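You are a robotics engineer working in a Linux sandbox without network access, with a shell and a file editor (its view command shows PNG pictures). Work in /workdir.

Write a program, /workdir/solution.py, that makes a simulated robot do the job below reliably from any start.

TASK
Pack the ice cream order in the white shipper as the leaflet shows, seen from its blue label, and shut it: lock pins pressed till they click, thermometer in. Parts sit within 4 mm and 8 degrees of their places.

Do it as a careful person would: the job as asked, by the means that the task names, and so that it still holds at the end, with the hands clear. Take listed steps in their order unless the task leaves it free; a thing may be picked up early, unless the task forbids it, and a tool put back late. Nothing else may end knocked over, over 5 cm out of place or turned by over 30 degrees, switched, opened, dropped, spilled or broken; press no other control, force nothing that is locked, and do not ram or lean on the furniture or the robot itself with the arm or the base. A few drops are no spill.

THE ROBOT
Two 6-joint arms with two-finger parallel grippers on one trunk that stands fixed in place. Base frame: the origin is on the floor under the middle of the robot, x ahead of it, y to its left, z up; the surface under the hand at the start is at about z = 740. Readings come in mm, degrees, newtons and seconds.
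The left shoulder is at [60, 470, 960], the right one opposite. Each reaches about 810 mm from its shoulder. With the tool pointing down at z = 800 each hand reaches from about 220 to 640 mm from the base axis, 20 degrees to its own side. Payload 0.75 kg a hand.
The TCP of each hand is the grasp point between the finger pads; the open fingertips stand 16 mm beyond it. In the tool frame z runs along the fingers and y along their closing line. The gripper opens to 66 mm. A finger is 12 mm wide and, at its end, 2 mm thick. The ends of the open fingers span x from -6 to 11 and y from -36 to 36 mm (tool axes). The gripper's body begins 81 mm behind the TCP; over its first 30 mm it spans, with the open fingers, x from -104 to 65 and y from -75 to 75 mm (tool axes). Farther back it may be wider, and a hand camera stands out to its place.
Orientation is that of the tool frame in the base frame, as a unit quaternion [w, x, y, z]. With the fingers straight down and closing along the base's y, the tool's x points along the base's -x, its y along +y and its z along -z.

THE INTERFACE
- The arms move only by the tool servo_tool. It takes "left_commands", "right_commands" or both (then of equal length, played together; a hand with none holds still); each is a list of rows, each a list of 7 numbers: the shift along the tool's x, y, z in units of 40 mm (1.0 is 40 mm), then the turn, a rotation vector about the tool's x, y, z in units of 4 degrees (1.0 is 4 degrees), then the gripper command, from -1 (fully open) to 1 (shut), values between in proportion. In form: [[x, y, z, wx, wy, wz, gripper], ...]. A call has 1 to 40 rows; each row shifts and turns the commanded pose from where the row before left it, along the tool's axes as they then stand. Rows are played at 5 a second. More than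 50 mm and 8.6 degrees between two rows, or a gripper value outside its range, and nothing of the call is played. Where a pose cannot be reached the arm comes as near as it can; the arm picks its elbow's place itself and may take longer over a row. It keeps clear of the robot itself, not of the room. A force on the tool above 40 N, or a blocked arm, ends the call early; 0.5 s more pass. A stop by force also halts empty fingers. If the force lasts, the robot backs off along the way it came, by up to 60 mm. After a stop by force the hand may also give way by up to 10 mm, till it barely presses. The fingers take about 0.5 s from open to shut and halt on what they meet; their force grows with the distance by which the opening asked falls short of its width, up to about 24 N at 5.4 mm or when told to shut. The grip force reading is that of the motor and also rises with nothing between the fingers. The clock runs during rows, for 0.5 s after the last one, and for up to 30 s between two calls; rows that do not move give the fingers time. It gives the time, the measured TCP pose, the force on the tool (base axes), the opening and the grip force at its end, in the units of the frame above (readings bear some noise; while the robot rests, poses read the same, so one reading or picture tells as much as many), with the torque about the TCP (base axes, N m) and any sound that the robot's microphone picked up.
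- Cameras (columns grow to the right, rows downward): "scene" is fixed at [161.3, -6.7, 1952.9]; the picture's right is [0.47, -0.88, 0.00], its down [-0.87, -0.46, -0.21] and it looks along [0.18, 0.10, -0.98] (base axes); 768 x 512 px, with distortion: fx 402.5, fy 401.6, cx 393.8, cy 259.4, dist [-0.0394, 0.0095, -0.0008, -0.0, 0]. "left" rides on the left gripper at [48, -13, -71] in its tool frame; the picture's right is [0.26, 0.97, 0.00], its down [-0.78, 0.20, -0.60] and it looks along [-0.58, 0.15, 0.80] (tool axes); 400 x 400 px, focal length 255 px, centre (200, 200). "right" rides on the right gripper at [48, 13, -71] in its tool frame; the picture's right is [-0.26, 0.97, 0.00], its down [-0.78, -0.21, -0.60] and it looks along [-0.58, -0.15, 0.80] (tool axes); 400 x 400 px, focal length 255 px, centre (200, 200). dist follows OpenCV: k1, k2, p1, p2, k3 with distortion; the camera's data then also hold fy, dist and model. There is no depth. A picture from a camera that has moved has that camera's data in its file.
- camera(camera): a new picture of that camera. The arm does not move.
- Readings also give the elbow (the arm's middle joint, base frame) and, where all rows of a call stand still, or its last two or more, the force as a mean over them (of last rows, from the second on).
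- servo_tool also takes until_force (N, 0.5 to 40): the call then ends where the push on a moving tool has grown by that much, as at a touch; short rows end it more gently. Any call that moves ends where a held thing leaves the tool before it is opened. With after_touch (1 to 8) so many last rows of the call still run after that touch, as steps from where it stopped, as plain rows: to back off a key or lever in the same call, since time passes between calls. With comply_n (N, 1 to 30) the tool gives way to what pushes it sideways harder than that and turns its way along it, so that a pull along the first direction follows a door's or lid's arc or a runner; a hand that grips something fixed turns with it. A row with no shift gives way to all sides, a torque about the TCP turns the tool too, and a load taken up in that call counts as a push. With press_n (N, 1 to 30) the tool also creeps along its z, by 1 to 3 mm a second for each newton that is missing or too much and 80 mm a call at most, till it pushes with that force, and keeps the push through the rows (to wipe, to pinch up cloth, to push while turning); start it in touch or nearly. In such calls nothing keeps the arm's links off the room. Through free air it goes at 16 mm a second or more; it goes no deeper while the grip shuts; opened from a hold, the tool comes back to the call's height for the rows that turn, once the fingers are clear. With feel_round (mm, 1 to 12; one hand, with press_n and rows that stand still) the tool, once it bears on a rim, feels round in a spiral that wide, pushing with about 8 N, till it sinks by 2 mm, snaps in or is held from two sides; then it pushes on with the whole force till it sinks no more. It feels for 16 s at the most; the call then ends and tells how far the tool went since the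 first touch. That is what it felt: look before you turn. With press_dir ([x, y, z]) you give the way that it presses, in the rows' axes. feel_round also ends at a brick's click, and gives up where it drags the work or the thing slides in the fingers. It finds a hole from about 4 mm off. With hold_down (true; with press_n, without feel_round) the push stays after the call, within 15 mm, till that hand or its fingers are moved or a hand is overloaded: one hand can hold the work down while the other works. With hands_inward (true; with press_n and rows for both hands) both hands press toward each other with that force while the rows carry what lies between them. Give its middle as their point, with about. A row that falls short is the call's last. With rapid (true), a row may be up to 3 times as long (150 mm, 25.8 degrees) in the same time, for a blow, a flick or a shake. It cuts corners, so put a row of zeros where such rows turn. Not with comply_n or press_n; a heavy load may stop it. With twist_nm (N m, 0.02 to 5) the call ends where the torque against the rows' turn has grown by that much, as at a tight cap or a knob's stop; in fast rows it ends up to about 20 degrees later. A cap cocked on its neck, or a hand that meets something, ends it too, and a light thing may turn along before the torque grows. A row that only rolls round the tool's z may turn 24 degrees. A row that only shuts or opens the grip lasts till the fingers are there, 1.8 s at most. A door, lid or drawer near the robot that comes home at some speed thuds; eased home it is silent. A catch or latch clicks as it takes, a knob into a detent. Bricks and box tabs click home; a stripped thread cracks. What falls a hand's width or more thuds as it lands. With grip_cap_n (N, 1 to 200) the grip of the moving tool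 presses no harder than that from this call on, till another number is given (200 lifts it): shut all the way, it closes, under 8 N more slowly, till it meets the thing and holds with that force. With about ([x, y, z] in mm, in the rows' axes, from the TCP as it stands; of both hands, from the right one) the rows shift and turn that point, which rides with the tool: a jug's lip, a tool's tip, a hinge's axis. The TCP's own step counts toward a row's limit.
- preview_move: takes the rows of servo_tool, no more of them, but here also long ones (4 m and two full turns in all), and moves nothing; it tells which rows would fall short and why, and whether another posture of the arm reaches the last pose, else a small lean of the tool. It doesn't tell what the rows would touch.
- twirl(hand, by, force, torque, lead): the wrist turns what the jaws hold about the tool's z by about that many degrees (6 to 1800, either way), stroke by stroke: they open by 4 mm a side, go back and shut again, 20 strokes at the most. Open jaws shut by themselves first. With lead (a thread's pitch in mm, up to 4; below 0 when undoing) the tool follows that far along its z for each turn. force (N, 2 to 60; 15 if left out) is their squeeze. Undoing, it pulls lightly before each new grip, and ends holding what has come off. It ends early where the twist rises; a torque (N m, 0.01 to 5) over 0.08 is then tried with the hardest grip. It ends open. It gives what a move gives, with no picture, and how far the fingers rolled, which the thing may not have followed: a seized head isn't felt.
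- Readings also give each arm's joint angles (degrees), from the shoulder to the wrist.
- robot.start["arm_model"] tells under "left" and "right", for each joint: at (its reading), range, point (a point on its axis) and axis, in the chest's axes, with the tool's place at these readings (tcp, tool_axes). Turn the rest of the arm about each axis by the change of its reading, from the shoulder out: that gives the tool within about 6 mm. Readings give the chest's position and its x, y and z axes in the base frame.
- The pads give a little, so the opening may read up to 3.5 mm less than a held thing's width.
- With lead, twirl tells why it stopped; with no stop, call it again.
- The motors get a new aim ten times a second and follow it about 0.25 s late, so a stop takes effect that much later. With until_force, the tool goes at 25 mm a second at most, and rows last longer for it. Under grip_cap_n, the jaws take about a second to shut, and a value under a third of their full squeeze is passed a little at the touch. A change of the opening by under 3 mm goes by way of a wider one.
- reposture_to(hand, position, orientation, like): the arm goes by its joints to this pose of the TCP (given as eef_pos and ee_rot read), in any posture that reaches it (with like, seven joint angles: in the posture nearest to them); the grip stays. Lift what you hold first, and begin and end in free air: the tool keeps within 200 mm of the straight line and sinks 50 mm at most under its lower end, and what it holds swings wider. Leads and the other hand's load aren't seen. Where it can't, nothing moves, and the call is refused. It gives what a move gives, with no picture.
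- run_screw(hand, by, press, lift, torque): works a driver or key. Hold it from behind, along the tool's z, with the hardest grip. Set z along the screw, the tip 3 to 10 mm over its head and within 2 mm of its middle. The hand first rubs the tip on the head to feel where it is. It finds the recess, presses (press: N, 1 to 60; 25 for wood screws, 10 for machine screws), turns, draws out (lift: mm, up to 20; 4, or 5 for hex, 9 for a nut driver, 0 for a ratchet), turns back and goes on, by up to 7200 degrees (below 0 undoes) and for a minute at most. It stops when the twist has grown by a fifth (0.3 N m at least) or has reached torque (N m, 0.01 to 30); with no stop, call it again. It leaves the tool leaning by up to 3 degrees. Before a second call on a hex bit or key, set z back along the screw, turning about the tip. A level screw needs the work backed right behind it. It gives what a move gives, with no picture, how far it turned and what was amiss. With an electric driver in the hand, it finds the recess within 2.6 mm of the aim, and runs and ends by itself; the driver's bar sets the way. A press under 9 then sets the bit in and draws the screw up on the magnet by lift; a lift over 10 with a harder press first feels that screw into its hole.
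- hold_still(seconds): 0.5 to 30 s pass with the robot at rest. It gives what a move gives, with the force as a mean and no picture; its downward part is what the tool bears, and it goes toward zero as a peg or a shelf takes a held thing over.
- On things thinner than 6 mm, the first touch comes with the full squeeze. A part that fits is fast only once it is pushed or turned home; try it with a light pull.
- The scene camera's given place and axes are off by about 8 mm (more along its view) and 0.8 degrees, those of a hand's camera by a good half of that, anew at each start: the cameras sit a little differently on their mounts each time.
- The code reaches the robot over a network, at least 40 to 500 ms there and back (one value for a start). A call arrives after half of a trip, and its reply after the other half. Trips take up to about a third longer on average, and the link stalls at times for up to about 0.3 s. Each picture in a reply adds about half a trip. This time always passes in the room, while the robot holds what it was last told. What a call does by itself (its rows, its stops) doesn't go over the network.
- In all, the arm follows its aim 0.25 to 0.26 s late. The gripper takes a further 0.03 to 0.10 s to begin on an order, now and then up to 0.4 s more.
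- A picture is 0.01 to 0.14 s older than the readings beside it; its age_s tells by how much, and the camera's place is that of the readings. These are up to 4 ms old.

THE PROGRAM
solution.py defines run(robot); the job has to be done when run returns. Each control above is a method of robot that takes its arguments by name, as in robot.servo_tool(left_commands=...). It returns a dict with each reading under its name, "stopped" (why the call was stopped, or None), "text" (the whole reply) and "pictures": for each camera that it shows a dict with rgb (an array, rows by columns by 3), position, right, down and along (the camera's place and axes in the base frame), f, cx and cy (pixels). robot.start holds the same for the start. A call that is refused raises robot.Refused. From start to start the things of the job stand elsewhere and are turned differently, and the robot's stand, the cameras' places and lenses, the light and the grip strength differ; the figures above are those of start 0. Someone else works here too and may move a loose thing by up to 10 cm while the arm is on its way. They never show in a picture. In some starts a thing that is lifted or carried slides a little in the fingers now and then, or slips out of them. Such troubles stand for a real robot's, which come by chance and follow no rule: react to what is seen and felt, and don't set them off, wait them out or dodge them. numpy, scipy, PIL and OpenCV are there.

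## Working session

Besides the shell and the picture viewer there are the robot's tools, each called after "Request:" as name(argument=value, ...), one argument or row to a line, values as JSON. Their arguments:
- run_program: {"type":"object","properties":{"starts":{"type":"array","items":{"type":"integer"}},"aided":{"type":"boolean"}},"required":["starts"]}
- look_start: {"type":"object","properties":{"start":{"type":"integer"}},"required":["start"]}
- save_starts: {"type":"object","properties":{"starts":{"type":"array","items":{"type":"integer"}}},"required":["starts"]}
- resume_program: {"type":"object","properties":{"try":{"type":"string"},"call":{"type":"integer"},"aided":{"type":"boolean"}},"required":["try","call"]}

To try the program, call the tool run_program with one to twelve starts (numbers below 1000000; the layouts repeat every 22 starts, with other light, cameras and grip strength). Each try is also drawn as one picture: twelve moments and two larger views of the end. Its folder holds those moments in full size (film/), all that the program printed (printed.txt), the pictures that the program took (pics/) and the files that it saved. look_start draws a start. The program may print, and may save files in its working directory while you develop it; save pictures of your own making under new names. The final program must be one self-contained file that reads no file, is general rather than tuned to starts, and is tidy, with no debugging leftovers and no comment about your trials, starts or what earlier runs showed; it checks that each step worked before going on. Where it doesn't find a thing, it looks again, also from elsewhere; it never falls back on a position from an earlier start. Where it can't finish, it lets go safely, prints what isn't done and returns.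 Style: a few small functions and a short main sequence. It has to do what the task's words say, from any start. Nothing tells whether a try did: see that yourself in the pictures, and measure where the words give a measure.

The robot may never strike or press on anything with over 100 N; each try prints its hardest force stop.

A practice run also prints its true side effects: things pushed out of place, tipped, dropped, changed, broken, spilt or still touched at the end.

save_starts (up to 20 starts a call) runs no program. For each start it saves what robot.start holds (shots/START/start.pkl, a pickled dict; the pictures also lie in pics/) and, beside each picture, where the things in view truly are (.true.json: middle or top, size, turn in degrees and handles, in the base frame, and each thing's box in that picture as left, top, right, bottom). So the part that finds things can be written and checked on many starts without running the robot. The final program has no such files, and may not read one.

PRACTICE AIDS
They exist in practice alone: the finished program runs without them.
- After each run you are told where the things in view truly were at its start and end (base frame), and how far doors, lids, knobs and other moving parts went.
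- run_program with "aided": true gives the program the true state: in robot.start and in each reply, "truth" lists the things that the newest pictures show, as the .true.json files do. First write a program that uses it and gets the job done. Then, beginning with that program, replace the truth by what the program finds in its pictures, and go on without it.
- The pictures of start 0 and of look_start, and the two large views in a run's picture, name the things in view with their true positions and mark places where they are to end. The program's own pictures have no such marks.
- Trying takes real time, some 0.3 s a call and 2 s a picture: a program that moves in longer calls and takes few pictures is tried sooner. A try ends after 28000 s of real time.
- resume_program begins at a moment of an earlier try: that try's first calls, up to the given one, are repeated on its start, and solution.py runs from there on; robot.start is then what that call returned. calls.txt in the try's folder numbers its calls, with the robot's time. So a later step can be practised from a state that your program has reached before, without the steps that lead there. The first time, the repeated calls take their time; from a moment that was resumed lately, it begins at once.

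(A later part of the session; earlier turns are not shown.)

```bash
cd /workdir && cat src/d_belief.py src/e_vision.py
```

```text
# ---------------------------------------------------------------- what is believed

class Belief:
    """The mean and covariance of everything uncertain."""

    def __init__(self):
        self.mean, self.cov = np.zeros(0), np.zeros((0, 0))

    def add(self, sigmas):
        slot = slice(len(self.mean), len(self.mean) + len(sigmas))
        self.mean, self.cov = np.pad(self.mean, (0, len(sigmas))), np.pad(self.cov, (0, len(sigmas)))
        self.reset(slot, sigmas)
        return slot

    def reset(self, slot, sigmas):
        self.mean[slot] = self.cov[slot] = self.cov[:, slot] = 0
        self.widen(slot, sigmas)

    def widen(self, slot, sigmas, axes=np.eye(6)):
        self.cov[slot, slot] += axes @ np.diag(np.square(sigmas) + 1e-6) @ axes.T

    def root(self, used):
        """A matrix that turns unit noise into likely changes, as far as they touch the used entries."""
        return np.linalg.solve(np.linalg.cholesky(self.cov[np.ix_(used, used)]), self.cov[used]).T


def turning(pose, axis):
    """The twist, about the base's origin, of a degree's turn about an axis of the pose."""
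    (x, y, z), (a, b, c) = pose[:3, 3], np.radians(pose[:3, axis])
    return np.array([y * c - z * b, z * a - x * c, x * b - y * a, a, b, c])


class Body:
    """A frame with an uncertain pose that rides on its parent, if it has one."""

    def __init__(self, belief, parent=None, local=np.eye(4), sigmas=(0,) * 6):
        self.belief, self.parent, self.base = belief, parent, local
        self.slot = belief.add(sigmas)

    @property
    def local(self):
        return self.base @ to_pose(self.belief.mean[self.slot])

    @property
    def pose(self):
        return self.parent.pose @ self.local if self.parent else self.local

    def twists(self):
        """How each entry of the belief moves this body."""
        twists = self.parent.twists() if self.parent else np.zeros((6, len(self.belief.mean)))
        pose, own = self.pose, twists[:, self.slot]
        own[:3, :3], own[:, 3:] = pose[:3, :3], np.transpose([turning(pose, axis) for axis in (X, Y, Z)])
        return twists

    def put(self, pose, parent=None):
        """Forgets what was known and believes this pose in the base frame."""
        self.parent, self.base = parent, inv(parent.pose) @ pose if parent else pose
        self.belief.reset(self.slot, np.zeros(6))

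    def doubt(self, sigmas, frame):
        """Grows less sure of the pose, along and about the axes of the frame."""
        frame, axes = inv(self.pose) @ frame, np.zeros((6, 6))
        axes[:3, :3] = axes[3:, 3:] = frame[:3, :3]
        axes[:3, 3:] = np.transpose([turning(frame, axis)[:3] for axis in (X, Y, Z)])
        self.belief.widen(self.slot, sigmas, axes)


class Thing(Body):
    """A body that can be seen."""

    def __init__(self, belief, name, kind):
        super().__init__(belief)
        self.name, self.kind, self.shape = name, kind, kind.shape
        self.found, self.misses, self.clicked, self.home = False, 0, False, None

    @property
    def middle(self):
        return carry(self.pose, self.shape.middle)

    def loosen(self, shift, turn, tip=0.0):
        """Allows that the thing has slid and turned on its support, and has tipped."""
        self.doubt([shift, shift, tip / 2, tip, tip, turn], at(*self.middle))


# ---------------------------------------------------------------- seeing

COLOURS = {  # hue, leeway of hue, least and most saturation, least and most brightness
    "white": (0, 999, -1, 0.28, 0.42, 2), "dark": (0, 999, -1, 0.3, -1, 0.55),
    "blue": (218, 14, 0.35, 2, 0.1, 2), "ice": (200, 12, 0.3, 2, 0.2, 2),
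    "card": (30, 9, 0.45, 2, 0.1, 2), "pink": (340, 17, 0.18, 0.68, 0.25, 2),
    "brown": (16, 9, 0.35, 2, 0.08, 0.75), "green": (100, 30, 0.25, 2, 0.1, 2),
    "red": (0, 9, 0.55, 2, 0.2, 2)}
WAYS = 8  # directions of edges that are told apart
MATCH = 0.55  # the share of its edges that shows a thing to be there
FEW = 8  # fewer points than this tell nothing


def within(values, low, high, soft):
    return np.clip(np.minimum(values - low, high - values) / soft + 0.5, 0, 1)


class View:
    """A picture freed of distortion, with maps of its edges and colours and of what the arms cover."""

    def __init__(self, picture, camera, screens):
        f = picture["f"]
        self.lens = np.array([[f, 0, picture["cx"] - 0.5], [0, picture.get("fy", f), picture["cy"] - 0.5], [0, 0, 1]])
        rgb = np.ascontiguousarray(picture["rgb"], np.float32)
        if "dist" in picture:
            rgb = cv2.undistort(rgb, self.lens, np.array(picture["dist"], float))
        self.image, self.size = cv2.GaussianBlur(rgb, (0, 0), 0.6), np.array(rgb.shape[1::-1])
        self.camera, self.pose, self.shares, self._cues = camera, camera.pose, {}, {}
        covered = np.pad(np.zeros(self.size[::-1] - 2, np.uint8), 1, constant_values=1)
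        for shape, pose in screens:
            self.paint(covered, shape, pose)
        self.clear = cv2.dilate(covered, np.ones((7, 7), np.uint8)) == 0

    def shows(self, thing, least=MATCH):
        """Whether the thing was found where it was believed to be, or None if it is not in view."""
        share = self.shares.get(thing)
        return None if share is None else bool(share >= least)

    def project(self, points):
        seen = carry(inv(self.pose), points) @ self.lens.T
        return seen[..., :2] / np.maximum(seen[..., 2:], 1e-3)

    def paint(self, canvas, shape, pose):
        """Fills the shape's silhouette."""
        for solid in shape.solids:
            corners = carry(inv(self.pose) @ pose, solid.corners)
            front, back = corners[corners[:, Z] >= 3], corners[corners[:, Z] < 3]
            cuts = [a + (b - a) * (a[Z] - 3) / (a[Z] - b[Z]) for a in front for b in back]
            if len(front):
                spots = self.project(carry(self.pose, np.vstack([front, *cuts])))
                cv2.fillConvexPoly(canvas, cv2.convexHull(spots.round().astype(np.int32)), 1)

    def pixels(self, spots):
        u, v = np.moveaxis(np.clip(spots + 0.5, 0, self.size - 1).astype(np.int32), -1, 0)
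        return v, u

    def cues(self, reach):
        """Maps that tell whether an edge of each direction, or each colour, is within reach."""
        if reach not in self._cues:
            if reach < 0:
                self._cues[reach] = np.array([*self._edge_maps(), *self._colour_maps()]) * self.clear
            else:
                disc = cv2.getStructuringElement(cv2.MORPH_ELLIPSE, (2 * reach + 1,) * 2)
                self._cues[reach] = np.array([cv2.GaussianBlur(cv2.dilate(layer, disc), (0, 0), reach / 2 + 0.6)
                                              for layer in self.cues(-1)]) * self.clear
                self._cues[reach][:WAYS] -= self._cues[reach][:WAYS].mean(0) * 0.4
        return self._cues[reach]

    def discount(self, parts):
        """Takes out of the cues what the known shapes explain."""
        self._cues = {}
        cues, explained = self.cues(-1), np.zeros((WAYS, *self.clear.shape), np.uint8)
        for shape, pose in parts:
            marks, inside = Marks(self, shape, pose, [], 3000), np.zeros_like(explained[0])
            spots = self.pixels(self.project(carry(pose, marks.points[:marks.count])))
            for turn in (-1, 0, 1):
                explained[((marks.layers[:marks.count] + turn) % WAYS, *spots)] = 1
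            self.paint(inside, shape, pose)
            inside = self.clear & (inside > 0)
            if inside.any():
                cues[WAYS:, inside] *= 1 - np.median(cues[WAYS:, inside], 1, keepdims=True)
        cues[:WAYS] *= [1 - 0.7 * cv2.dilate(layer, np.ones((5, 5), np.uint8)) for layer in explained]

    def _edge_maps(self):
        gx, gy = (cv2.Sobel(self.image, -1, *way) / 8 for way in ((1, 0), (0, 1)))
        xx, xy, yy = (np.einsum("ijk,ijk->ij", a, b) for a, b in ((gx, gx), (gx, gy), (gy, gy)))
        for angle in np.arange(WAYS) * np.pi / WAYS:
            c, s = float(np.cos(angle)), float(np.sin(angle))
            share = (c * c * xx + 2 * c * s * xy + s * s * yy) / (xx + yy + 12)
            yield share * share * share

    def _colour_maps(self):
        hue, saturation, value = cv2.split(cv2.cvtColor(self.image / 255, cv2.COLOR_RGB2HSV))
        for middle, leeway, s0, s1, v0, v1 in COLOURS.values():
            off = abs(hue - middle)
            yield (within(np.minimum(off, 360 - off), -99, leeway, 5)
                   * within(saturation, s0, s1, 0.1) * within(value, v0, v1, 0.1))

    def rate(self, spots, marks, reach):
        """How well the marks would suit the picture at these spots, or at each set of spots."""
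        return self.cues(reach)[(marks.layers, *self.pixels(spots))] @ marks.weights

    def nearest_edges(self, spots, normals, reach):
        """The way along each normal to the likeliest edge, and how distinct that is."""
        steps = np.arange(-reach - 1.5, reach + 1.6, 0.5)
        probes = spots[:, None] + normals[:, None] * steps[:, None]
        aside = normals[:, None, ::-1] * [1.5, -1.5]
        profile = sum(cv2.remap(self.image, (probes + k * aside).astype(np.float32), None, cv2.INTER_LINEAR,
                                borderMode=cv2.BORDER_REPLICATE) for k in (-1, 0, 1)) / 3
        rise = norm(profile[:, 2:] - profile[:, :-2], axis=2)
        before, here, after, steps = rise[:, :-2], rise[:, 1:-1], rise[:, 2:], steps[2:-2]
        merit = ((here > before) & (here >= after) & (here > 3.5)) * np.sqrt(np.minimum(here, 40))
        best = np.arange(len(spots)), (merit * np.exp(-np.square(steps / reach))).argmax(1)
        before, here, after = before[best], here[best], after[best]
        fine = np.clip(0.25 * (before - after) / np.minimum(before - 2 * here + after, -1e-6), -0.5, 0.5)
        return steps[best[1]] + fine, (merit[best] > 0) * np.minimum(here / 20, 1)


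class Marks:
    """Points of a shape that a view should show: first points on edges, then coloured ones."""

    def __init__(self, view, shape, pose, screens=None, most=400):
        eye = carry(inv(pose), view.pose[:3, 3])
        facing = ((eye - shape.points)[:, None] * shape.sides).sum(2) > 0
        edge = np.flatnonzero(np.where(shape.sharp, facing.any(1), facing[:, 0] != facing[:, 1]))
        points = carry(pose, shape.points[edge])
        along = view.project(points + shape.tangents[edge] @ pose[:3, :3].T) - view.project(points)
        need = shape.ranks[edge] / np.minimum(norm(along, axis=1) * shape.lengths[edge] / 3 + 1e-9, 1)
        keep = np.argsort(need)[:(need < 1).sum()]
        keep = keep[self._shown(view, shape, pose, shape.points[edge[keep]], screens)]
        spots, normals, keep = view.project(points[keep]), unit(along[keep])[:, ::-1] * [1, -1], keep[:most]
        self.count, self.normals = len(keep), normals[:most]
        one, other = cKDTree(spots).query_pairs(4.5, output_type="ndarray").T
        rivals = ((abs((normals[one] * normals[other]).sum(1)) > 0.9)
                  & (abs((normals[one] * (spots[one] - spots[other])).sum(1)) > 1))
        self.crowded = np.isin(np.arange(self.count), np.r_[one[rivals], other[rivals]])
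        skin = np.flatnonzero((((eye - shape.skin) * shape.skin_normals).sum(1) > 0) & (shape.skin_colours != ""))
        skin = skin[self._shown(view, shape, pose, shape.skin[skin], screens)]
        patches = [skin[shape.skin_colours[skin] == colour][:20] for colour in COLOURS]
        sizes = np.array([len(patch) for patch in patches])
        ways = np.round(np.arctan2(*self.normals.T[::-1]) / np.pi * WAYS).astype(int) % WAYS
        self.points = np.vstack([shape.points[edge[keep]], shape.skin[np.concatenate(patches)]])
        self.layers = np.r_[ways, np.repeat(WAYS + np.arange(len(COLOURS)), sizes)]
        rarity = np.bincount(ways, minlength=WAYS)[ways] ** -0.5
        self.weights = np.r_[rarity / rarity.sum(), 1 / (np.repeat(sizes, sizes) * (sizes > 0).sum())]

    def tint(self, view, pose, undecided):
        """The share of the points meant to be neither white nor dark that show their colour, unless they are few."""
        vivid = self.layers >= WAYS + 2
        shares = view.cues(-1)[(self.layers[vivid], *view.pixels(view.project(carry(pose, self.points[vivid]))))]
        return shares.mean() if len(shares) >= FEW else undecided

    @staticmethod
    def _shown(view, shape, pose, points, screens):
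        shown = np.ones(len(points), bool)
        if screens is not None:
            shown = view.clear[view.pixels(view.project(carry(pose, points)))]
        for screen, place, margin in [(shape, pose, -0.15 - shape.rounding)] + [(*other, 0.4) for other in screens or ()]:
            if shown.any():
                back = inv(place)
                shown[shown] = ~screen.hides(carry(back, view.pose[:3, 3]), carry(back @ pose, points[shown]), margin)
        return shown


def pixel_slopes(view, points):
    """How the points' pixels move with each entry of a twist."""
    seen = carry(inv(view.pose), points)
    slopes = (np.eye(2, 3) - (seen[:, :2] / seen[:, 2:])[..., None] * [0, 0, 1]) @ view.pose[:3, :3].T
    slopes *= view.lens[0, 0] / seen[:, Z, None, None]
    return np.concatenate([slopes, np.cross(points[:, None], slopes)], 2)


def likeliest_change(view, marks, spots, slopes):
    """Searches, from coarse to fine, the change (in sigmas) that lays the marks on the picture."""
    _, sizes, ways = np.linalg.svd(slopes.reshape(2 * len(spots), -1), full_matrices=False)
    sizes /= np.sqrt(len(spots))
    if sizes[0] < 0.6:
        return np.zeros(slopes.shape[-1])
    ways, sizes = ways[sizes > 0.2], sizes[sizes > 0.2]
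    moves = (slopes @ ways.T).reshape(-1, len(sizes)).T
    reaches = [reach for reach in (5, 2) if sizes[0] > reach] + [0, 0]
    count = int(np.clip(4 * np.prod(np.maximum(1, 5 * sizes / (reaches[0] + 2))), 300, 20000))
    tries = RANDOM.normal(0, 1.3, (count, len(sizes)))
    for reach in reaches:
        scores = view.rate(spots + (tries @ moves).reshape(len(tries), -1, 2), marks, reach)
        best = tries[np.argsort(0.004 * np.square(tries).sum(1) - scores)[:30]]
        jitter = RANDOM.normal(0, np.minimum(0.7, (reach + 1) / 2 / sizes), (20 + 10 * reach, *best.shape))
        tries = np.vstack([best, *(best + jitter)])
    return best[0] @ ways


def fit(view, thing, screens, least):
    """Lays the thing's edges on the picture and, if they and its colour match well enough, learns from that.

    Gives the share of the edges that match, or None if too little of the thing is in view to tell.
    """
    belief, prior = thing.belief, thing.belief.mean

    def assume(mean):
        belief.mean = mean
        view.pose = view.camera.pose
        return thing.pose

    marks = Marks(view, thing.shape, assume(prior), screens, 120)
    if marks.count < FEW:
        return None
    twists = thing.twists() - view.camera.twists()
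    root = belief.root(np.flatnonzero(abs(twists).sum(0) > 1e-6))
    twists = twists @ root
    points = carry(thing.pose, marks.points)
    change = likeliest_change(view, marks, view.project(points), pixel_slopes(view, points) @ twists)
    marks = Marks(view, thing.shape, assume(prior + root @ change), screens)
    share = 0.0
    for reach in (3, 2, 1.5, 1.5) * (marks.count >= FEW):
        points = carry(assume(prior + root @ change), marks.points[:marks.count])
        leeway = 0.7 + 0.3 * view.lens[0, 0] / np.median(norm(points - view.pose[:3, 3], axis=1))
        offsets, distinct = view.nearest_edges(view.project(points), marks.normals, reach * leeway)
        slopes = np.einsum("ij,ijk->ik", marks.normals, pixel_slopes(view, points)) @ twists
        wanted, trust = offsets + slopes @ change, thing.kind.trust * np.where(marks.crowded, 0.15, 1) / leeway ** 2
        for _ in range(4):
            weights = trust * distinct / (1 + np.square((wanted - slopes @ change) * 3 / reach / leeway))
            sureness = np.eye(len(change)) + slopes.T * weights @ slopes
            change = np.linalg.solve(sureness, slopes.T @ (weights * wanted))
        share = np.mean((abs(wanted - slopes @ change) < leeway) & (distinct > 0)) / (1 - 0.35 * np.mean(distinct == 0))
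    share *= min(marks.tint(view, thing.pose, 1) / 0.25, 1)
    if share >= least:
        belief.cov += root @ (inv(sureness) - np.eye(len(change))) @ root.T
        prior = prior + root @ change
    assume(prior)
    return share if share >= least or marks.count >= 2 * FEW else None


def rate_poses(views, shape, poses, reach):
    """How well a shape suits the pictures at each of many similar poses."""
    total, seen = np.zeros(len(poses)), np.zeros(len(poses))
    typical = poses[len(poses) // 2]
    for view in views:
        if view.clear[view.pixels(view.project(carry(poses, shape.middle)))].any():
            marks = Marks(view, shape, typical, most=50 if reach else 120)
            spots = view.project(carry(poses, marks.points))
            total += view.rate(spots, marks, reach) / marks.weights.sum()
            seen += view.clear[view.pixels(spots[:, ::4])].mean(1)
    return total / (seen + 0.5)


def hunt(views, shape, groups):
    """The best few poses, best first, as (rating, pose), refined from groups of similar poses."""
    def best_of(poses, reach):
        ratings = rate_poses(views, shape, poses, reach)
        return ratings.max(), poses[ratings.argmax()]

    def nearby(pose, stride):
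        x, y, yaw = RANDOM.normal(0, stride, (3, 300))
        middle = at(*carry(pose, shape.middle))
        return at(x, y) @ middle @ about(Z, yaw * 50 / shape.radius) @ inv(middle) @ pose

    finds = [best_of(poses, 5) for poses in groups if len(poses)]
    for reach, stride, count in ((2, 3 + shape.radius / 25, 40), (0, 3, 12), (0, 1, 6)):
        finds.sort(key=lambda find: -find[0])
        finds = [best_of(nearby(pose, stride), reach) for _, pose in finds[:count]]
    return sorted(finds, key=lambda find: -find[0])
```

```bash
cd /workdir && cat src/f_arm.py src/g_world.py src/h_moves.py
```

```text
# ---------------------------------------------------------------- moving an arm

FRICTION = np.array([0.15, 0.42, 0.38, 0.12, 0.22, 0.18])
GIVE = np.array([0.35, 0.27, 0.18, 0.5, 0.45, 1.0])  # degrees for each N m
PLAY = np.full(6, 0.07)


def camera_pose(position, right, down, along):
    u, _, v = np.linalg.svd(np.transpose([right, down, along]))
    pose = at(*position)
    pose[:3, :3] = u @ v
    return pose


class Arm:
    """An arm whose joints stand off their readings and trail their commands."""

    def __init__(self, robot, belief, name, side):
        self.robot, self.belief, self.name, self.side = robot, belief, name, side
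        self.offset, self.play = belief.add([1.5, 1, 1, 3, 1.5, 3]), belief.add(PLAY)
        mount = camera_pose((48, -13 * side, -71), (0.257 * side, 0.9664, 0),
                            (-0.7754, 0.206 * side, -0.597), (-0.5768, 0.1535 * side, 0.8023))
        self.camera = Body(belief, self, mount, (4, 4, 8, 0.6, 0.6, 0.6))
        self.bias, self.friction = np.zeros(6), FRICTION.copy()
        self.other = self.command = self.held = self.grasp = None
        self.opening, self.angles = OPEN, np.zeros(6)
        self.read(robot.start)

    def read(self, reply):
        """Takes in a reply's readings; the tool's pose gives the joint angles more finely than they read."""
        w, x, y, z = reply[self.name + "_ee_rot"]
        read = at(*reply[self.name + "_eef_pos"])
        read[:3, :3] = Rotation.from_quat([x, y, z, w]).as_matrix()
        angles = np.delete(np.array(reply[self.name + "_joint angles"], float), 2)
        errors = to_step(inv(read) @ tool_pose(self.side, angles + 0.01 * np.eye(7, 6)))
        slopes = (errors[:6] - errors[6]) / 0.01
        angles -= np.linalg.solve(slopes @ slopes.T + 2 * np.eye(6), slopes @ errors[6])
        travel = abs(angles - self.angles).max()
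        if travel > 0.06:
            self.belief.reset(self.play, PLAY)
            self.belief.widen(self.offset, np.full(6, 0.002 * np.sqrt(travel)))
        self.angles, self.width = angles, reply[self.name + "_grip_width"]

    @property
    def error(self):
        return self.belief.mean[self.offset] + self.belief.mean[self.play]

    @property
    def joints(self):
        return self.angles + self.error

    @property
    def pose(self):
        return tool_pose(self.side, self.joints)

    def twists(self):
        twists = np.zeros((6, len(self.belief.mean)))
        frames = zip(link_frames(self.side, self.joints), JOINT_AXES)
        twists[:, self.offset] = twists[:, self.play] = np.transpose(
            [turning(frame, axis) * (-self.side if axis == Z else 1) for frame, axis in frames])
        return twists

    def parts(self):
        """The shapes of the arm with their poses, the two fingers first."""
        frames = link_frames(self.side, self.joints)
        return ([(FINGERS[s], frames[-1] @ at(y=s * self.width / 2)) for s in BOTH] + [(PALM, frames[-1])]
                + [(shape, frames[k]) for k, shape in LINKS.items()])

    def bearing(self, angles, push):
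        """How far the command must lead the joints to push down with so many newtons."""
        heights = carry(tool_pose(self.side, angles + np.eye(7, 6)), FINGERTIP)[:, Z]
        return -GIVE * push * np.degrees(heights[:6] - heights[6]) / 1000

    def lead(self, angles, ways=0):
        """The command that holds the joints at these angles against their load, and their friction in these ways."""
        lever = 0.65 * np.sin(np.radians(angles[1] + 11)) + 0.43 * np.sin(np.radians(angles[1] + angles[2]))
        sag = self.bearing(angles, self.held.kind.weight if self.held else 0) + [0, 1.45 * lever, 0.35, 0, 0, 0]
        return angles + self.bias - sag + ways * (self.friction + [0, 0.65 * abs(sag[1]), 0, 0, 0, 0])

    def take_command(self):
        """Gives the arm a command that is known exactly, where it stands."""
        self.bias = np.array([0, -0.2, 0, 0, 0, 0])
        self.command = tool_pose(self.side, self.lead(self.angles))
        x, y, z, w = Rotation.from_matrix(self.command[:3, :3]).as_quat().tolist()
        with contextlib.suppress(self.robot.Refused):
            self.read(self.robot.reposture_to(hand=self.name, position=self.command[:3, 3].tolist(),
                                              orientation=[w, x, y, z], like=np.insert(self.angles, 2, 0).tolist()))

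    def send(self, commands):
        """Plays commanded poses, one for each row."""
        rows = []
        for command in commands:
            for pose in between(self.command, command, 48, 8.3):
                step = to_step(inv(self.command) @ pose) / [40, 40, 40, 4, 4, 4]
                rows.append([*step.tolist(), float(1 - 2 * self.opening / OPEN)])
                self.command = pose
        for first in range(0, len(rows), 40):
            reply = self.robot.servo_tool(**{self.name + "_commands": rows[first:first + 40]})
            self.read(reply)
            self.other.read(reply)
            if self.held and any(sound in str(reply.get("heard")) for sound in ("snap", "click")):
                self.held.clicked = True
            if reply["stopped"] or "out of reach" in reply["text"]:
                self.take_command()
                raise Trouble(f"the {self.name} arm did not get there ({reply['stopped'] or 'out of reach'})")

    def follow(self, path, learn=True, push=0.0):
        """Goes through true joint angles, leading each joint by its friction, and rests without that lead."""
        stand, ways, commands = self.angles, np.zeros(6), []
        start = self.angles  #D
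        path = np.unwrap([stand, *(np.asarray(path) - self.error)], period=360, axis=0)[1:]
        for angles in np.clip(path, JOINT_LOW - 2, JOINT_HIGH + 2):
            moves = abs(angles - stand) > 0.045
            ways, stand = np.where(moves, np.sign(angles - stand), ways), np.where(moves, angles, stand)
            commands.append(self.lead(angles, ways))
        commands += [commands[-1]] * 2 + [self.lead(angles)]
        self.send(tool_pose(self.side, commands + self.bearing(angles, push)))
        short = np.clip((angles - self.angles) * ways, -0.6, 0.6)
        MOVES.append((self.side, learn, start, angles, self.angles, ways, self.lead(angles) - angles, self.lead(angles, 1) - self.lead(angles)))  #D
        if learn:
            self.bias += short * ways * 0.3
            self.friction = np.clip(self.friction + short * 0.1, FRICTION / 3, FRICTION * 2.5)

    def slide(self, pose, stride=12.0, learn=True):
        """Goes straight to a true pose."""
        path = solve_joints(self.side, between(self.pose, pose, stride))
        if np.isnan(path).any():
            raise Trouble(f"the {self.name} arm does not reach that far")
        self.follow(path, learn)

    def settle(self, pose, leeway, stride=12.0):
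        """Goes straight to a true pose and corrects till it is there."""
        for limit in (18, 11, 9, 9):
            self.slide(pose, stride)
            miss = (self.pose - pose)[:3, 3]
            if norm(miss) > limit:
                raise Trouble(f"something is in the {self.name} hand's way")
            if norm(miss * [1, 1, 0.5]) < leeway:
                break

    def grip(self, opening):
        self.opening = float(np.clip(opening, 0, OPEN))
        self.send([self.command] * 2)


def joint_way(side, start, end):
    """Joint angles from start to end, a row apart; slower at both ends and where the arm is stretched."""
    poses = tool_pose(side, np.linspace(start, end, 9))
    steps = to_step(inv(poses[:-1]) @ poses[1:])
    rows = 8 * max(norm(steps[:, :3], axis=1).max() / 36, norm(steps[:, 3:], axis=1).max() / 7.5, 0.01)
    shares = [0.0]
    while (share := shares[-1]) < 1:
        elbow = start[2] + share * (end[2] - start[2])
        pace = np.clip(min((elbow - 16) / 34, 0.4 + 0.4 * rows * min(share, 1 - share)), 0.25, 1)
        shares.append(min(share + pace / rows, 1))
    return start + np.outer(shares[1:], end - start)


# ---------------------------------------------------------------- the table and what is on it

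class Terrain:
    """A map of the heights of shapes on the table."""
    CORNER, SIZE = np.array([100, -900]), np.array([900, 2000])

    def __init__(self, parts):
        heights = np.zeros(self.SIZE[::-1], np.uint8)
        solids = [carry(pose, solid.corners) for shape, pose in parts for solid in shape.solids]
        for corners in sorted(solids, key=lambda corners: corners[:, Z].max()):
            outline = cv2.convexHull((corners[:, :2] - self.CORNER).round().astype(np.int32))
            cv2.fillConvexPoly(heights, outline, int(np.clip(corners[:, Z].max() - TABLE + 0.5, 0, 255)))
        self.grown = {0: heights}

    def height(self, points, margin=0):
        """The greatest height within the margin of each point."""
        if margin not in self.grown:
            disc = cv2.getStructuringElement(cv2.MORPH_ELLIPSE, (2 * margin + 1,) * 2)
            self.grown[margin] = cv2.dilate(self.grown[0], disc)
        x, y = np.moveaxis(np.clip(points[..., :2] - self.CORNER + 0.5, 0, self.SIZE - 1).astype(int), -1, 0)
        return TABLE + self.grown[margin][y, x]

    def gap(self, points, margin):
        """How far each set of points stays above everything within the margin."""
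        return (points[..., Z] - self.height(points, margin)).min(-1)


@dataclass(eq=False)
class Place:
    """Where a thing of a kind may rest, on a host or on the table.

    depth is the length of the way in, entry its stations, and drop the height at which it ends.
    """
    kind: Kind
    host: Thing
    local: np.ndarray
    depth: float
    entry: tuple = ()
    drop: float = -2.0

    @property
    def pose(self):
        return self.host.pose @ self.local if self.host else self.local

    def misfit(self, pose):
        """How far a thing with this pose is from the place, and by what angle."""
        offset, middle = inv(self.pose) @ pose, self.kind.shape.middle
        cosine = offset[Z, Z] if self.kind.spins == ROUND else min(offset[Z, Z], abs(offset[X, X]))
        return norm(carry(offset, middle) - middle), np.degrees(np.arccos(np.clip(cosine, -1, 1)))


def divider_entry(kind):
    """A divider goes in with one end first; that end is butted against its groove before the other comes down."""
    slant = about(Y, np.degrees(5 / kind.shape.high[X]))
    return at(z=44), at(-2, 0, 35) @ slant, at(-2, 0, 28) @ slant, at(2.5, 0, 28) @ slant, at(2, 0, 18)


# A brick passes the shipper's rim on the inside, then follows the wall down past the inner frame.
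BRICK_ENTRY = at(0, -2, 84), at(0, -2, 57), at(0, 1.3, 21)


def leaflet(shipper, lid):
    """The seats of each of the leaflet's steps. The label is on the shipper's -y side, so -x is its left."""
    return [[Place(LONG, shipper, at(z=18), 40, divider_entry(LONG))],
            [Place(SHORT, shipper, at(33 * s, 0, 18) @ about(Z, 90), 40, divider_entry(SHORT)) for s in BOTH],
            [Place(CUPS[flavour], shipper, at(x, 33.5 * s, 18), 44)
             for flavour, x in (("strawberry", -66.5), ("chocolate", 0), ("pistachio", 66.5)) for s in BOTH],
            [Place(BRICK, shipper, about(Z, yaw) @ at(0, y, 18), 79, BRICK_ENTRY, drop=3)
             for yaw, y in ((0, 88.5), (180, 88.5), (-90, 121.5), (90, 121.5))],
            [Place(LID, shipper, at(z=85), 15)],
            [Place(PIN, shipper, at(169 * s, 0, 70), 27, drop=7) for s in BOTH],
            [Place(THERMOMETER, lid, at(z=11.5), 44.5, drop=1)]]


class World:
    def __init__(self, robot):
        self.robot, self.belief, self.things = robot, Belief(), []
        self.left, self.right = self.arms = [Arm(robot, self.belief, *arm) for arm in (("left", 1), ("right", -1))]
        self.left.other, self.right.other = self.right, self.left
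        picture = robot.start["pictures"]["scene"]
        stand = camera_pose(*(picture[key] for key in ("position", "right", "down", "along")))
        self.scene = Body(self.belief, None, stand, (8, 8, 18, 0.7, 0.7, 0.7))
        self.shipper, self.lid = self.add("shipper", SHIPPER), self.add("lid", LID)
        self.rack, self.tray = self.add("divider rack", RACK), self.add("brick tray", TRAY)
        self.dividers = [self.add("long divider", LONG)] + [self.add("short divider", SHORT) for _ in BOTH]
        self.bricks = [self.add("ice brick", BRICK) for _ in TRAY_SLOTS]
        self.cups = [self.add(flavour + " cup", kind) for flavour, kind in CUPS.items() for _ in BOTH]
        self.pins = [self.add("lock pin", PIN) for _ in BOTH]
        self.thermometer = self.add("thermometer", THERMOMETER)
        self.steps = leaflet(self.shipper, self.lid)
        self.seats = sum(self.steps, [])
        self.room, self.berth, self.reserved = None, None, []

    def add(self, name, kind):
        self.things.append(Thing(self.belief, name, kind))
        return self.things[-1]

    def known(self):
        return [thing for thing in self.things if thing.found and getattr(thing.parent, "found", True)]

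    def open_seats(self, among=None):
        return [seat for seat in among or self.seats if all(thing.home is not seat for thing in self.things)]

    def parts(self, *but):
        return [(thing.shape, thing.pose) for thing in self.known() if thing not in but]

    def terrain(self, *but):
        return Terrain(self.parts(self.left.held, self.right.held, *but))

    def picture(self, arm=None, masked=True):
        """A view from an arm's camera, or else from the scene camera."""
        name, camera = (arm.name, arm.camera) if arm else ("scene", self.scene)
        screens = arm.parts()[:2] + arm.other.parts() if arm else self.left.parts() + self.right.parts()
        return View(self.robot.camera(camera=name)["pictures"][name], camera, screens * masked)

    def match(self, view, thing):
        """Fits one thing; tells whether it is there, or None if it is not in view."""
        share = view.shares[thing] = fit(view, thing, self.parts(thing), MATCH)
        if share is not None:
            thing.misses = 0 if share >= MATCH else thing.misses + 1
        return view.shows(thing)

    def look(self, arm=None):
        """Takes a picture and fits all that it shows, the most telling things first."""
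        view = self.picture(arm)
        counts = {thing: Marks(view, thing.shape, thing.pose, []).count for thing in self.known()}
        for thing in sorted(counts, key=lambda thing: (thing.parent in self.arms, -counts[thing])):
            if counts[thing] >= FEW:
                self.match(view, thing)
        seen(self, view)  #D
        return view


# ---------------------------------------------------------------- getting about

def strain(arm, joints):
    """A cost for postures that grows toward the arm's limits and is infinite beyond them."""
    angles = joints - arm.error
    cost = (np.square(np.maximum(45 - angles[..., 2], 0) / 14) + np.square(np.maximum(30 - angles[..., 4], 0) / 12)
            + np.square(angles[..., 3] / 90) + np.square(angles[..., 5] / 150))
    return np.where(((angles > JOINT_LOW) & (angles < JOINT_HIGH)).all(-1), cost, np.inf)


def homeward(arm, tool):
    """The way from the wrist to the shoulder."""
    return SHOULDER * [1, arm.side, 1] - carry(tool, [0, 0, -HAND])


def reaching(arm, tool, pivot, span):
    """The tool's pose, leant about a pivot as far as it takes to keep the wrist within a span of the shoulder."""
    for _ in range(3):
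        way = homeward(arm, tool)
        axis = np.cross(carry(tool, [0, 0, -HAND]) - pivot, unit(way))
        lean = min(np.degrees(max(norm(way) - span, 0) / norm(axis)), 10)
        tool = to_pose(np.r_[pivot, unit(axis) * lean]) @ at(*-pivot) @ tool
    way = homeward(arm, tool)
    return at(*unit(way) * max(norm(way) - span, 0)) @ tool


def raised(arm, pose, height):
    """The pose lifted by a height, without stretching the arm any further if it is near its full length."""
    lifted = at(z=height) @ pose
    return reaching(arm, lifted, lifted[:3, 3], np.clip(norm(homeward(arm, pose)), 596, 600.5))


def holding(arm, pose):
    """The tool's pose that gives the held thing a pose; at the end of the arm's reach the thing leans a little."""
    return reaching(arm, pose @ inv(arm.held.local), pose[:3, 3], 599)


def hand_points(arm):
    """Points all over the hand and what it holds, in the tool's frame."""
    points = [finger_points(max(arm.width, arm.opening)), PALM_POINTS]
    if arm.held:
        points.append(carry(arm.held.local, arm.held.shape.points[::5]))
    return np.vstack(points)


def elbow_room(arm, joints):
    """How far the arm keeps from the other one in each posture."""
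    frames = link_frames(arm.side, joints)
    points = np.concatenate([carry(frames[-1], hand_points(arm)[::3]), carry(frames[-1], PALM.corners),
                             carry(frames[2], LINKS[2].points[::20])], -2)
    others = arm.other.parts() + [(thing.shape, thing.pose) for thing in [arm.other.held] if thing]
    return np.min([shape.distance(carry(inv(pose), points.reshape(-1, 3))).reshape(len(joints), -1).min(1)
                   for shape, pose in others], 0)


def way_to(world, arm, goal):
    """Joint angles up from where the hand is, over everything, and down to a pose."""
    terrain, points = world.terrain(), hand_points(arm)
    for level in TABLE + np.arange(20 if arm.held else 110, 300, 15):
        up, down = (solve_joints(arm.side, np.array([raised(arm, end, height) for height in climb(
            level - carry(end, points)[:, Z].min())])) for end in (arm.pose, goal))
        over = joint_way(arm.side, up[-1], down[-1])
        if terrain.gap(carry(tool_pose(arm.side, np.vstack([up[-1], over])), points), 22).min() > 20:
            return np.vstack([up, over, down[::-1]])
    raise Trouble(f"the {arm.name} arm has no free way")


def climb(height):
    """Heights for the rows of a rise that begins gently."""
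    heights = [0.0]
    while heights[-1] < height:
        heights.append(min(heights[-1] + min(5 + 0.6 * heights[-1], 25), height))
    return heights


def travel(world, arm, goal):
    """Takes the hand to a pose; the other arm steps back first if it is in the way."""
    path = way_to(world, arm, goal)
    if elbow_room(arm, path).min() < 45:
        step_back(world, arm.other)
    arm.follow(path)


def step_back(world, arm):
    arm.follow(way_to(world, arm, at(330, 450 * arm.side, 980) @ about(Y, 180)))


def park(world, arm):
    """Swings the arm off the table, where it hides nothing from the scene camera."""
    arm.follow(way_to(world, arm, at(20, 250 * arm.side, 1020) @ about(Z, -100 * arm.side) @ about(Y, 180)))


FOCUS = np.array([12.0, 0.0, 70.0])


def viewpoint(world, arm, point, distance, dislike):
    """A cost and a free pose from which the arm's camera sees the point; dislike rates sight lines and postures."""
    yaw, pitch, roll, far = RANDOM.uniform([-180, -30, -20, 0.9], [180, 60, 20, 2.2], (4000, 4)).T
    turns = about(Z, yaw) @ about(X, roll) @ about(Y, 180 - pitch)
    eye = arm.camera.local[:3, 3]
    sights = carry(turns, unit(FOCUS - eye))
    poses = at(*(point - sights * far[:, None] * distance - carry(turns, eye)).T) @ turns
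    joints = solve_joints(arm.side, poses)
    costs = strain(arm, joints) / 3 + np.nan_to_num(
        4 * abs(far - 1) + dislike(sights, joints) + abs(joints - arm.joints).max(1) / 120)
    best = np.argsort(costs)[:min(300, np.isfinite(costs).sum())]
    terrain, points = world.terrain(), carry(poses[best], np.vstack([finger_points(OPEN), PALM_POINTS]))
    rays = point - sights[best, None] * np.arange(50, 250, 8)[:, None]
    best = best[(terrain.gap(points, 22) > 25) & (abs(points[..., X] - 445).max(1) < 295) & (terrain.gap(rays, 4) > 0)]
    for k in best:
        if elbow_room(arm, joints[k:k + 1]) > 60:
            if not arm.other.held or elbow_room(arm, way_to(world, arm, poses[k])).min() >= 45:
                return costs[k], poses[k]
    return np.inf, None


def from_above(sights, joints):
    return 8 * (1 + sights[:, Z])


def aslant(sights, joints):
    return 8 * abs(sights[:, Z] + 0.8)


def inspect(world, point, distance, dislike=from_above):
    """A view of a point by the free arm that can see it best, or else by the scene camera."""
    choices = [(*viewpoint(world, arm, point, distance, dislike), arm) for arm in world.arms if not arm.held]
    _, pose, arm = min(choices, key=lambda choice: choice[0])
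    if pose is None:
        return world.look()
    arm.opening = OPEN
    travel(world, arm, pose)
    return world.look(arm)
```

```bash
cd /workdir && cat src/i_find.py src/j_plan.py
```

```text
# ---------------------------------------------------------------- finding things

AREA = (np.array([210.0, -720.0]), np.array([810.0, 880.0]))


def laden(world, thing):
    """The shape of a thing together with all that rides on it."""
    load = [Solid(*np.split(carry(part.local, solid.corners), 2), solid.colour)
            for part in world.things if part.parent is thing for solid in part.shape.solids]
    return Shape(thing.shape.solids + load) if load else thing.shape


def resting_poses(terrain, stance, yaws, area, tile, stride):
    """Groups of poses, tile by tile and yaw by yaw, in which a thing may rest in an area."""
    steps = grid(*[np.arange(0, tile, stride)] * 2)
    for corner in grid(*(np.arange(low, high, tile) for low, high in zip(*area))):
        spots = corner + steps
        heights = terrain.height(spots)
        for yaw in yaws:
            yield at(*spots.T, heights) @ about(Z, yaw) @ stance


def yaws_for(kind, stance, step):
    """The yaws that make a difference to a thing in a stance."""
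    return np.arange(0, 360 / len(kind.spins) if abs(stance[Z, Z]) > 0.9 else 360, step)


def haunts(world, kind, area):
    """For each stance, the groups of poses in which a thing may be in an area."""
    terrain = world.terrain()
    fittings = [world.rack.pose @ socket for socket in kind.sockets]
    fittings += [seat.pose for seat in world.open_seats() if seat.kind is kind and world.room]
    for stance in kind.stances:
        yaws = yaws_for(kind, stance, 24 if kind.shape.radius < 50 else 10)
        yield [*resting_poses(terrain, stance, yaws, area, 210, 10), *(pose[None] for pose in fittings)]
        fittings = []


def candidates(world, thing, views, area):
    """Likely poses of a lost thing in an area, best first, with their ratings."""
    finds, taken, whole = [], world.parts(), laden(world, thing)
    for view in views:
        view.discount(taken)
    for groups in haunts(world, thing.kind, area):
        others = list(taken)
        for rating, pose in hunt(views, whole, groups):
            if all(shape.distance(carry(inv(place) @ pose, thing.shape.bulk)) > 1.5 for shape, place in others):
                finds.append((rating, pose))
                others.append((thing.shape, pose))
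        finds.sort(key=lambda find: -find[0])
        if finds and finds[0][0] > 0.35 and area is AREA:
            break
    note("candidates", thing.name, *[(round(float(r), 2), carry(p, thing.shape.middle).round(), round(float(p[2, 2]), 1)) for r, p in finds[:3]])  #D
    return finds


def examine(world, thing, pose):
    """Looks closely whether a thing has about this pose, twice if it is easily mistaken; gives the views."""
    if len(thing.kind.spins) == 1 and pose[:3, X] @ thing.pose[:3, X] < 0:
        pose = pose @ about(Z, 180)
    thing.put(pose)
    thing.loosen(6, 5, thing.kind.tips)
    thing.found, sights, views = True, [], []

    def sameness(lines, joints):
        return aslant(lines, joints) + sum(8 * np.exp(-3 * norm(lines - sight, axis=1)) for sight in sights)

    for least in (0.62, 0.62) if thing.kind is THERMOMETER or pose[Z, Z] < 0.9 else (MATCH,):
        if thing.found:
            views.append(inspect(world, thing.middle, 150 + thing.shape.radius, sameness))
            sights.append(unit(thing.middle - views[-1].pose[:3, 3]))
            thing.found = bool(views[-1].shows(thing, least))
    return views


def find(world, thing, views, area):
    """Examines the likeliest places of a thing, and what lies around them, till one proves right."""
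    for _, pose in candidates(world, thing, views, area)[:3]:
        fresh, spot = examine(world, thing, pose), thing.middle[:2]
        if not thing.found:
            for rating, nearby in candidates(world, thing, fresh, (spot - 210, spot + 200))[:1]:
                if rating > 0.3:
                    examine(world, thing, nearby)
        if thing.found:
            return


def find_again(world, thing):
    """Searches for a thing in its last place, then near that, then all over the table."""
    last = np.r_[np.clip(thing.middle[:2], *AREA), TABLE]
    views = examine(world, thing, thing.pose) if thing.middle[Z] > TABLE else []
    if views and not thing.found:
        views += [inspect(world, last, 380), inspect(world, last, 380, aslant)]
        find(world, thing, views, (last[:2] - 210, last[:2] + 200))
    for dislike in (from_above, aslant):
        if not thing.found:
            views = [inspect(world, point, 400, dislike) for point in grid([350, 550], range(-400, 700, 250), [TABLE])]
            for arm in world.arms:
                (step_back if arm.held else park)(world, arm)
            find(world, thing, [world.look()] + views, AREA)
    if not thing.found:
        raise Trouble(f"the {thing.name} is not to be found")


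def find_furniture(world, view):
    """Finds the shipper, the lid and the two trays, with what stands in their slots."""
    for thing, load, slots in ((world.lid, [], []), (world.shipper, [], []),
                               (world.rack, world.dividers, RACK_SLOTS), (world.tray, world.bricks, TRAY_SLOTS)):
        for part, slot in zip(load, slots):
            part.put(thing.pose @ slot, thing)
            part.loosen(1.5, 0.5)
            part.found = True
        thing.shape = laden(world, thing)
        groups = resting_poses(Terrain([]), np.eye(4), range(0, 360 if load else 180, 12), AREA, 315, 15)
        thing.put(hunt([view], thing.shape, groups)[0][1])
        thing.loosen(25, 3)
        thing.found = (fit(view, thing, [], 0.3) or 0) >= 0.3
        thing.shape = thing.kind.shape
        note("furniture", thing.name, thing.found, to_step(thing.pose))  #D


def fit_fingers(world, arm):
    """Learns how a hand's camera sits on its mount from where it sees the fingers."""
    fingers, view = Thing(world.belief, "fingers", Kind(fingers_shape(arm.width))), world.picture(arm, masked=False)
    fingers.put(arm.pose, arm)

    def share(ahead, least=2.0):
        world.belief.mean[arm.camera.slot][Z] = ahead
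        return fit(view, fingers, [], least) or 0

    fitted = share(max(range(-24, 25, 6), key=share), 0.85) >= 0.85
    world.belief.mean[arm.camera.slot][Z] *= fitted
    note("fingers", fitted, world.belief.mean[arm.camera.slot])  #D
    return fitted


def calibrate(world, arm, points):
    """Learns the errors of an arm and its camera from views of the points in varied postures."""
    views, postures, fitted = [], [], False

    def sameness(sights, joints):
        return from_above(sights, joints) / 2 + sum(
            3 * np.exp(-norm((joints - other)[:, 3:] / [25, 25, 70], axis=1)) for other in postures)

    for point in points:
        _, pose = viewpoint(world, arm, point, 380, sameness)
        if pose is not None:
            travel(world, arm, pose)
            fitted = fitted or fit_fingers(world, arm)
            views.append(world.look(arm))
            postures.append(arm.joints)
    note("offset", world.belief.mean[arm.offset], np.sqrt(np.diag(world.belief.cov))[arm.offset], world.belief.mean[arm.camera.slot])  #D
    return views


def label_odds(world, turn):
    """How blue the label's place is with the shipper's frame turned so; undecided if it cannot be seen."""
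    def dislike(sights, joints):
        return 6 * norm(sights - unit(pose[:3, :3] @ [0, 1, -1]), axis=1) + 20 * (sights @ pose[:3, Y] < 0.2)

    pose = world.shipper.pose @ turn
    view = inspect(world, carry(pose, LABEL.middle), 280, dislike)
    pose = world.shipper.pose @ turn
    if unit(carry(pose, LABEL.middle) - view.pose[:3, 3]) @ pose[:3, Y] < 0.15:
        return 0.25
    return Marks(view, LABEL, pose, world.parts()).tint(view, pose, 0.25)


def find_label(world):
    """Turns the shipper's frame so that the blue label is on its -y side."""
    shipper = world.shipper
    near, far = sorted(about(Z, [0, 180]), key=lambda turn: -(shipper.pose @ turn)[:2, Y].sum())
    odds = label_odds(world, near)
    note("label", odds)  #D
    if odds < 0.5:
        odds -= label_odds(world, far)
        note("label", odds)  #D
    if abs(odds) < 0.15:
        raise Trouble("the shipper's label is not to be seen")
    shipper.put(shipper.pose @ (near if odds > 0 else far))
    shipper.loosen(3, 1)


def survey(world):
    """Finds everything, and learns the arms' errors on the way."""
    for thing in world.things:
        thing.found = False
    for arm in world.arms:
        arm.take_command()
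        park(world, arm)
    scene = world.picture()
    find_furniture(world, scene)
    rack, tray = world.rack.pose, world.tray.pose
    views = calibrate(world, world.left, [world.shipper.middle, world.lid.middle, world.shipper.middle,
                                          *carry(rack, [(130, 0, 0), (-50, 0, 0), (-230, 0, 0)])])[-3:]
    step_back(world, world.left)
    views += calibrate(world, world.right, carry(tray, [(50, 100, 40), (50, 0, 40), (0, 200, 40), (-100, 80, 0),
                                                        (-100, -150, 0), (100, -200, 0)]))[-3:]
    scene.pose = world.scene.pose
    for thing in world.things:
        if not thing.found:
            find(world, thing, [scene] + views, AREA)
    find_label(world)
    corners = np.vstack([carry(thing.pose, thing.shape.corners) for thing in world.things[:4]])[:, :2]
    world.room = corners.min(0), np.array([BACK, corners[:, Y].max()])


# ---------------------------------------------------------------- choosing grasps and places

HOP = 4.0  # the cost of setting a thing down and taking it up again


def effort(arm, tools, lift):
    """The strain of holding and lifting with the tool at each pose."""
    lifted = at(z=lift) @ tools
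    ways = homeward(arm, lifted)
    excess = np.maximum(norm(ways, axis=-1) - 598, 0)
    lifted[..., :3, 3] += unit(ways) * excess[..., None]
    lean = np.degrees(np.arccos(np.clip(-tools[..., Z, Z], -1, 1)))
    costs = sum(strain(arm, solve_joints(arm.side, ends)) for ends in (tools, lifted)) / 2 + np.square(lean / 35) + excess / 3
    return np.where((lean < 56) & (excess < 16), costs, np.inf)


def options(arm, kind, choices, pose, lift, terrain, slack):
    """Tool poses and costs for each spin and grasp of a thing at a pose, with the hand opened by the slack."""
    tools = pose[..., None, None, :, :] @ about(Z, kind.spins)[:, None] @ [grasp.pose for grasp in choices]
    costs = (effort(arm, tools, lift) if arm else np.zeros(tools.shape[:-2])) + [grasp.cost / 2 for grasp in choices]
    usable = np.isfinite(costs)
    spread = np.array([finger_points(min(grasp.width + slack, OPEN)) for grasp in choices])
    fingers, palm = carry(tools[usable], spread[np.nonzero(usable)[-1]]), carry(tools[usable], PALM_POINTS)
    for points, margin, gap, cost in ((fingers, 1, -3, np.inf), (fingers, 1, 1, 6), (fingers, 4, 1, 1.5),
                                      (fingers, 9, 1, 0.7), (palm, 16, 4, np.inf), (palm, 22, 14, 1)):
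        costs[usable] += np.where(terrain.gap(points, margin) < gap, cost, 0)
    return tools, costs


def taking(arm, kind, pose, terrain):
    return options(arm, kind, kind.grasps, pose, 30, terrain, SLACK)[1]


def leaving(arm, choices, place, terrain):
    pose = at(z=np.clip(place.drop + 2, 0, 5)) @ place.pose
    return options(arm, place.kind, choices, pose, place.depth, terrain, 6)[1]


def free_places(world, thing, arms):
    """Places to set a thing aside, spread about where the arms reach best."""
    kind, terrain = thing.kind, Terrain(world.parts(thing) + world.reserved)
    places = [Place(kind, world.rack, socket, thing.shape.solids[-1].corners[0, Z] or 12) for socket in kind.sockets]
    places = [place for place in places if terrain.gap(carry(place.pose, [thing.shape.bulk]), 9) > 0]
    spots = grid(*(np.arange(low + 30, high - 30, 10) for low, high in zip(*world.room)))
    spots = spots[np.argsort(sum(np.square(norm(spots - SHOULDER[:2] * [1, arm.side], axis=1) - 430) for arm in arms))]
    heights = terrain.height(spots)
    spots = np.c_[spots, heights][(heights < TABLE + 10) & (terrain.height(spots, 22) < heights + 2)][:1500]
    turns = [about(Z, yaw) @ rest for rest in kind.rests for yaw in yaws_for(kind, rest, 30)]
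    for turn in turns:
        points = spots[:, None] + carry(turn, thing.shape.points[thing.shape.sharp][::3])
        left = spots[((points[..., :2] > world.room[0]) & (points[..., :2] < world.room[1])).all((1, 2))
                     & (terrain.height(points, 12).max(1) < spots[:, Z] + 2)]
        for _ in range(min(120 // len(turns), 40)):
            if len(left):
                places.append(Place(kind, None, at(*left[0]) @ turn, 0))
                left = left[norm(left - left[0], axis=1) > 25 + 3 * len(turns)]
    return places


def detours(world, thing, goals, arms):
    """The goals and places on the way to them, each with the cost of going on from there."""
    kind, terrain, stages = thing.kind, world.terrain(thing), free_places(world, thing, arms)
    ends = np.min([[leaving(arm, kind.grasps, goal, terrain).min(0) for arm in world.arms] for goal in goals], 0)
    holds = np.reshape([[taking(arm, kind, stage.pose, terrain).min(0) for arm in world.arms] for stage in stages],
                       (-1, *ends.shape))
    onward = np.full(len(stages), np.inf)
    for _ in range(3):
        carrying = np.minimum(ends, (holds + onward[:, None, None]).min(0, initial=np.inf))
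        onward = (holds + carrying).min((1, 2)) + [HOP * (2 if stage.host else 1) for stage in stages]
    return dict(zip(stages, onward)) | dict.fromkeys(goals, 0)


def plan(world, thing, goals):
    """The arm and the grasp for the next move toward one of the goals, and the places where that move may end."""
    kind, terrain, stops = thing.kind, world.terrain(thing), dict.fromkeys(goals, 0)

    def finishing():
        return {arm: np.min([leaving(arm, kind.grasps, stop, terrain).min(0) + onward
                             for stop, onward in stops.items() if onward < np.inf], 0) for arm in world.arms}

    starts, ends = {arm: taking(arm, kind, thing.pose, terrain) for arm in world.arms}, finishing()
    giver, taker = (min(world.arms, key=lambda arm: costs[arm].min()) for costs in (starts, ends))
    if min((starts[arm] + ends[arm]).min() for arm in world.arms) > starts[giver].min() + ends[taker].min() + HOP:
        stops = detours(world, thing, goals, (giver, taker))
        ends = finishing()
    arm = min(world.arms, key=lambda arm: (starts[arm] + ends[arm]).min())
    note("plan", thing.name, arm.name, (starts[arm] + ends[arm]).min(), "start", starts[arm].min(), len(stops))  #D
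    return arm, cheapest_grasp(thing, starts[arm] + ends[arm]), stops


def cheapest_grasp(thing, costs):
    if not np.isfinite(costs.min()):
        raise Unreachable(f"the {thing.name} cannot be grasped as it lies")
    spin, index = np.unravel_index(costs.argmin(), costs.shape)
    grasp = thing.kind.grasps[index]
    return Grasp(about(Z, thing.kind.spins[spin]) @ grasp.pose, grasp.width)


def cheapest_stop(world, arm, stops):
    """The best place, and the spin there, for what an arm holds, as it lies in the hand."""
    terrain, holds = world.terrain(), [Grasp(inv(arm.held.local), arm.grasp.width)]
    if abs(to_step(arm.held.local @ arm.grasp.pose)).max() < 8:
        holds.append(arm.grasp)
    costs = {stop: leaving(arm, holds, stop, terrain).min(1) + onward for stop, onward in stops.items()}
    place = min(costs, key=lambda stop: costs[stop].min())
    if not np.isfinite(costs[place].min()):
        raise Trouble(f"the {arm.held.name} cannot be set down as it is held")
    note("stop", "seat" if place in world.seats else to_step(place.pose), costs[place].min(), stops[place])  #D
    return place, about(Z, place.kind.spins[costs[place].argmin()])
```

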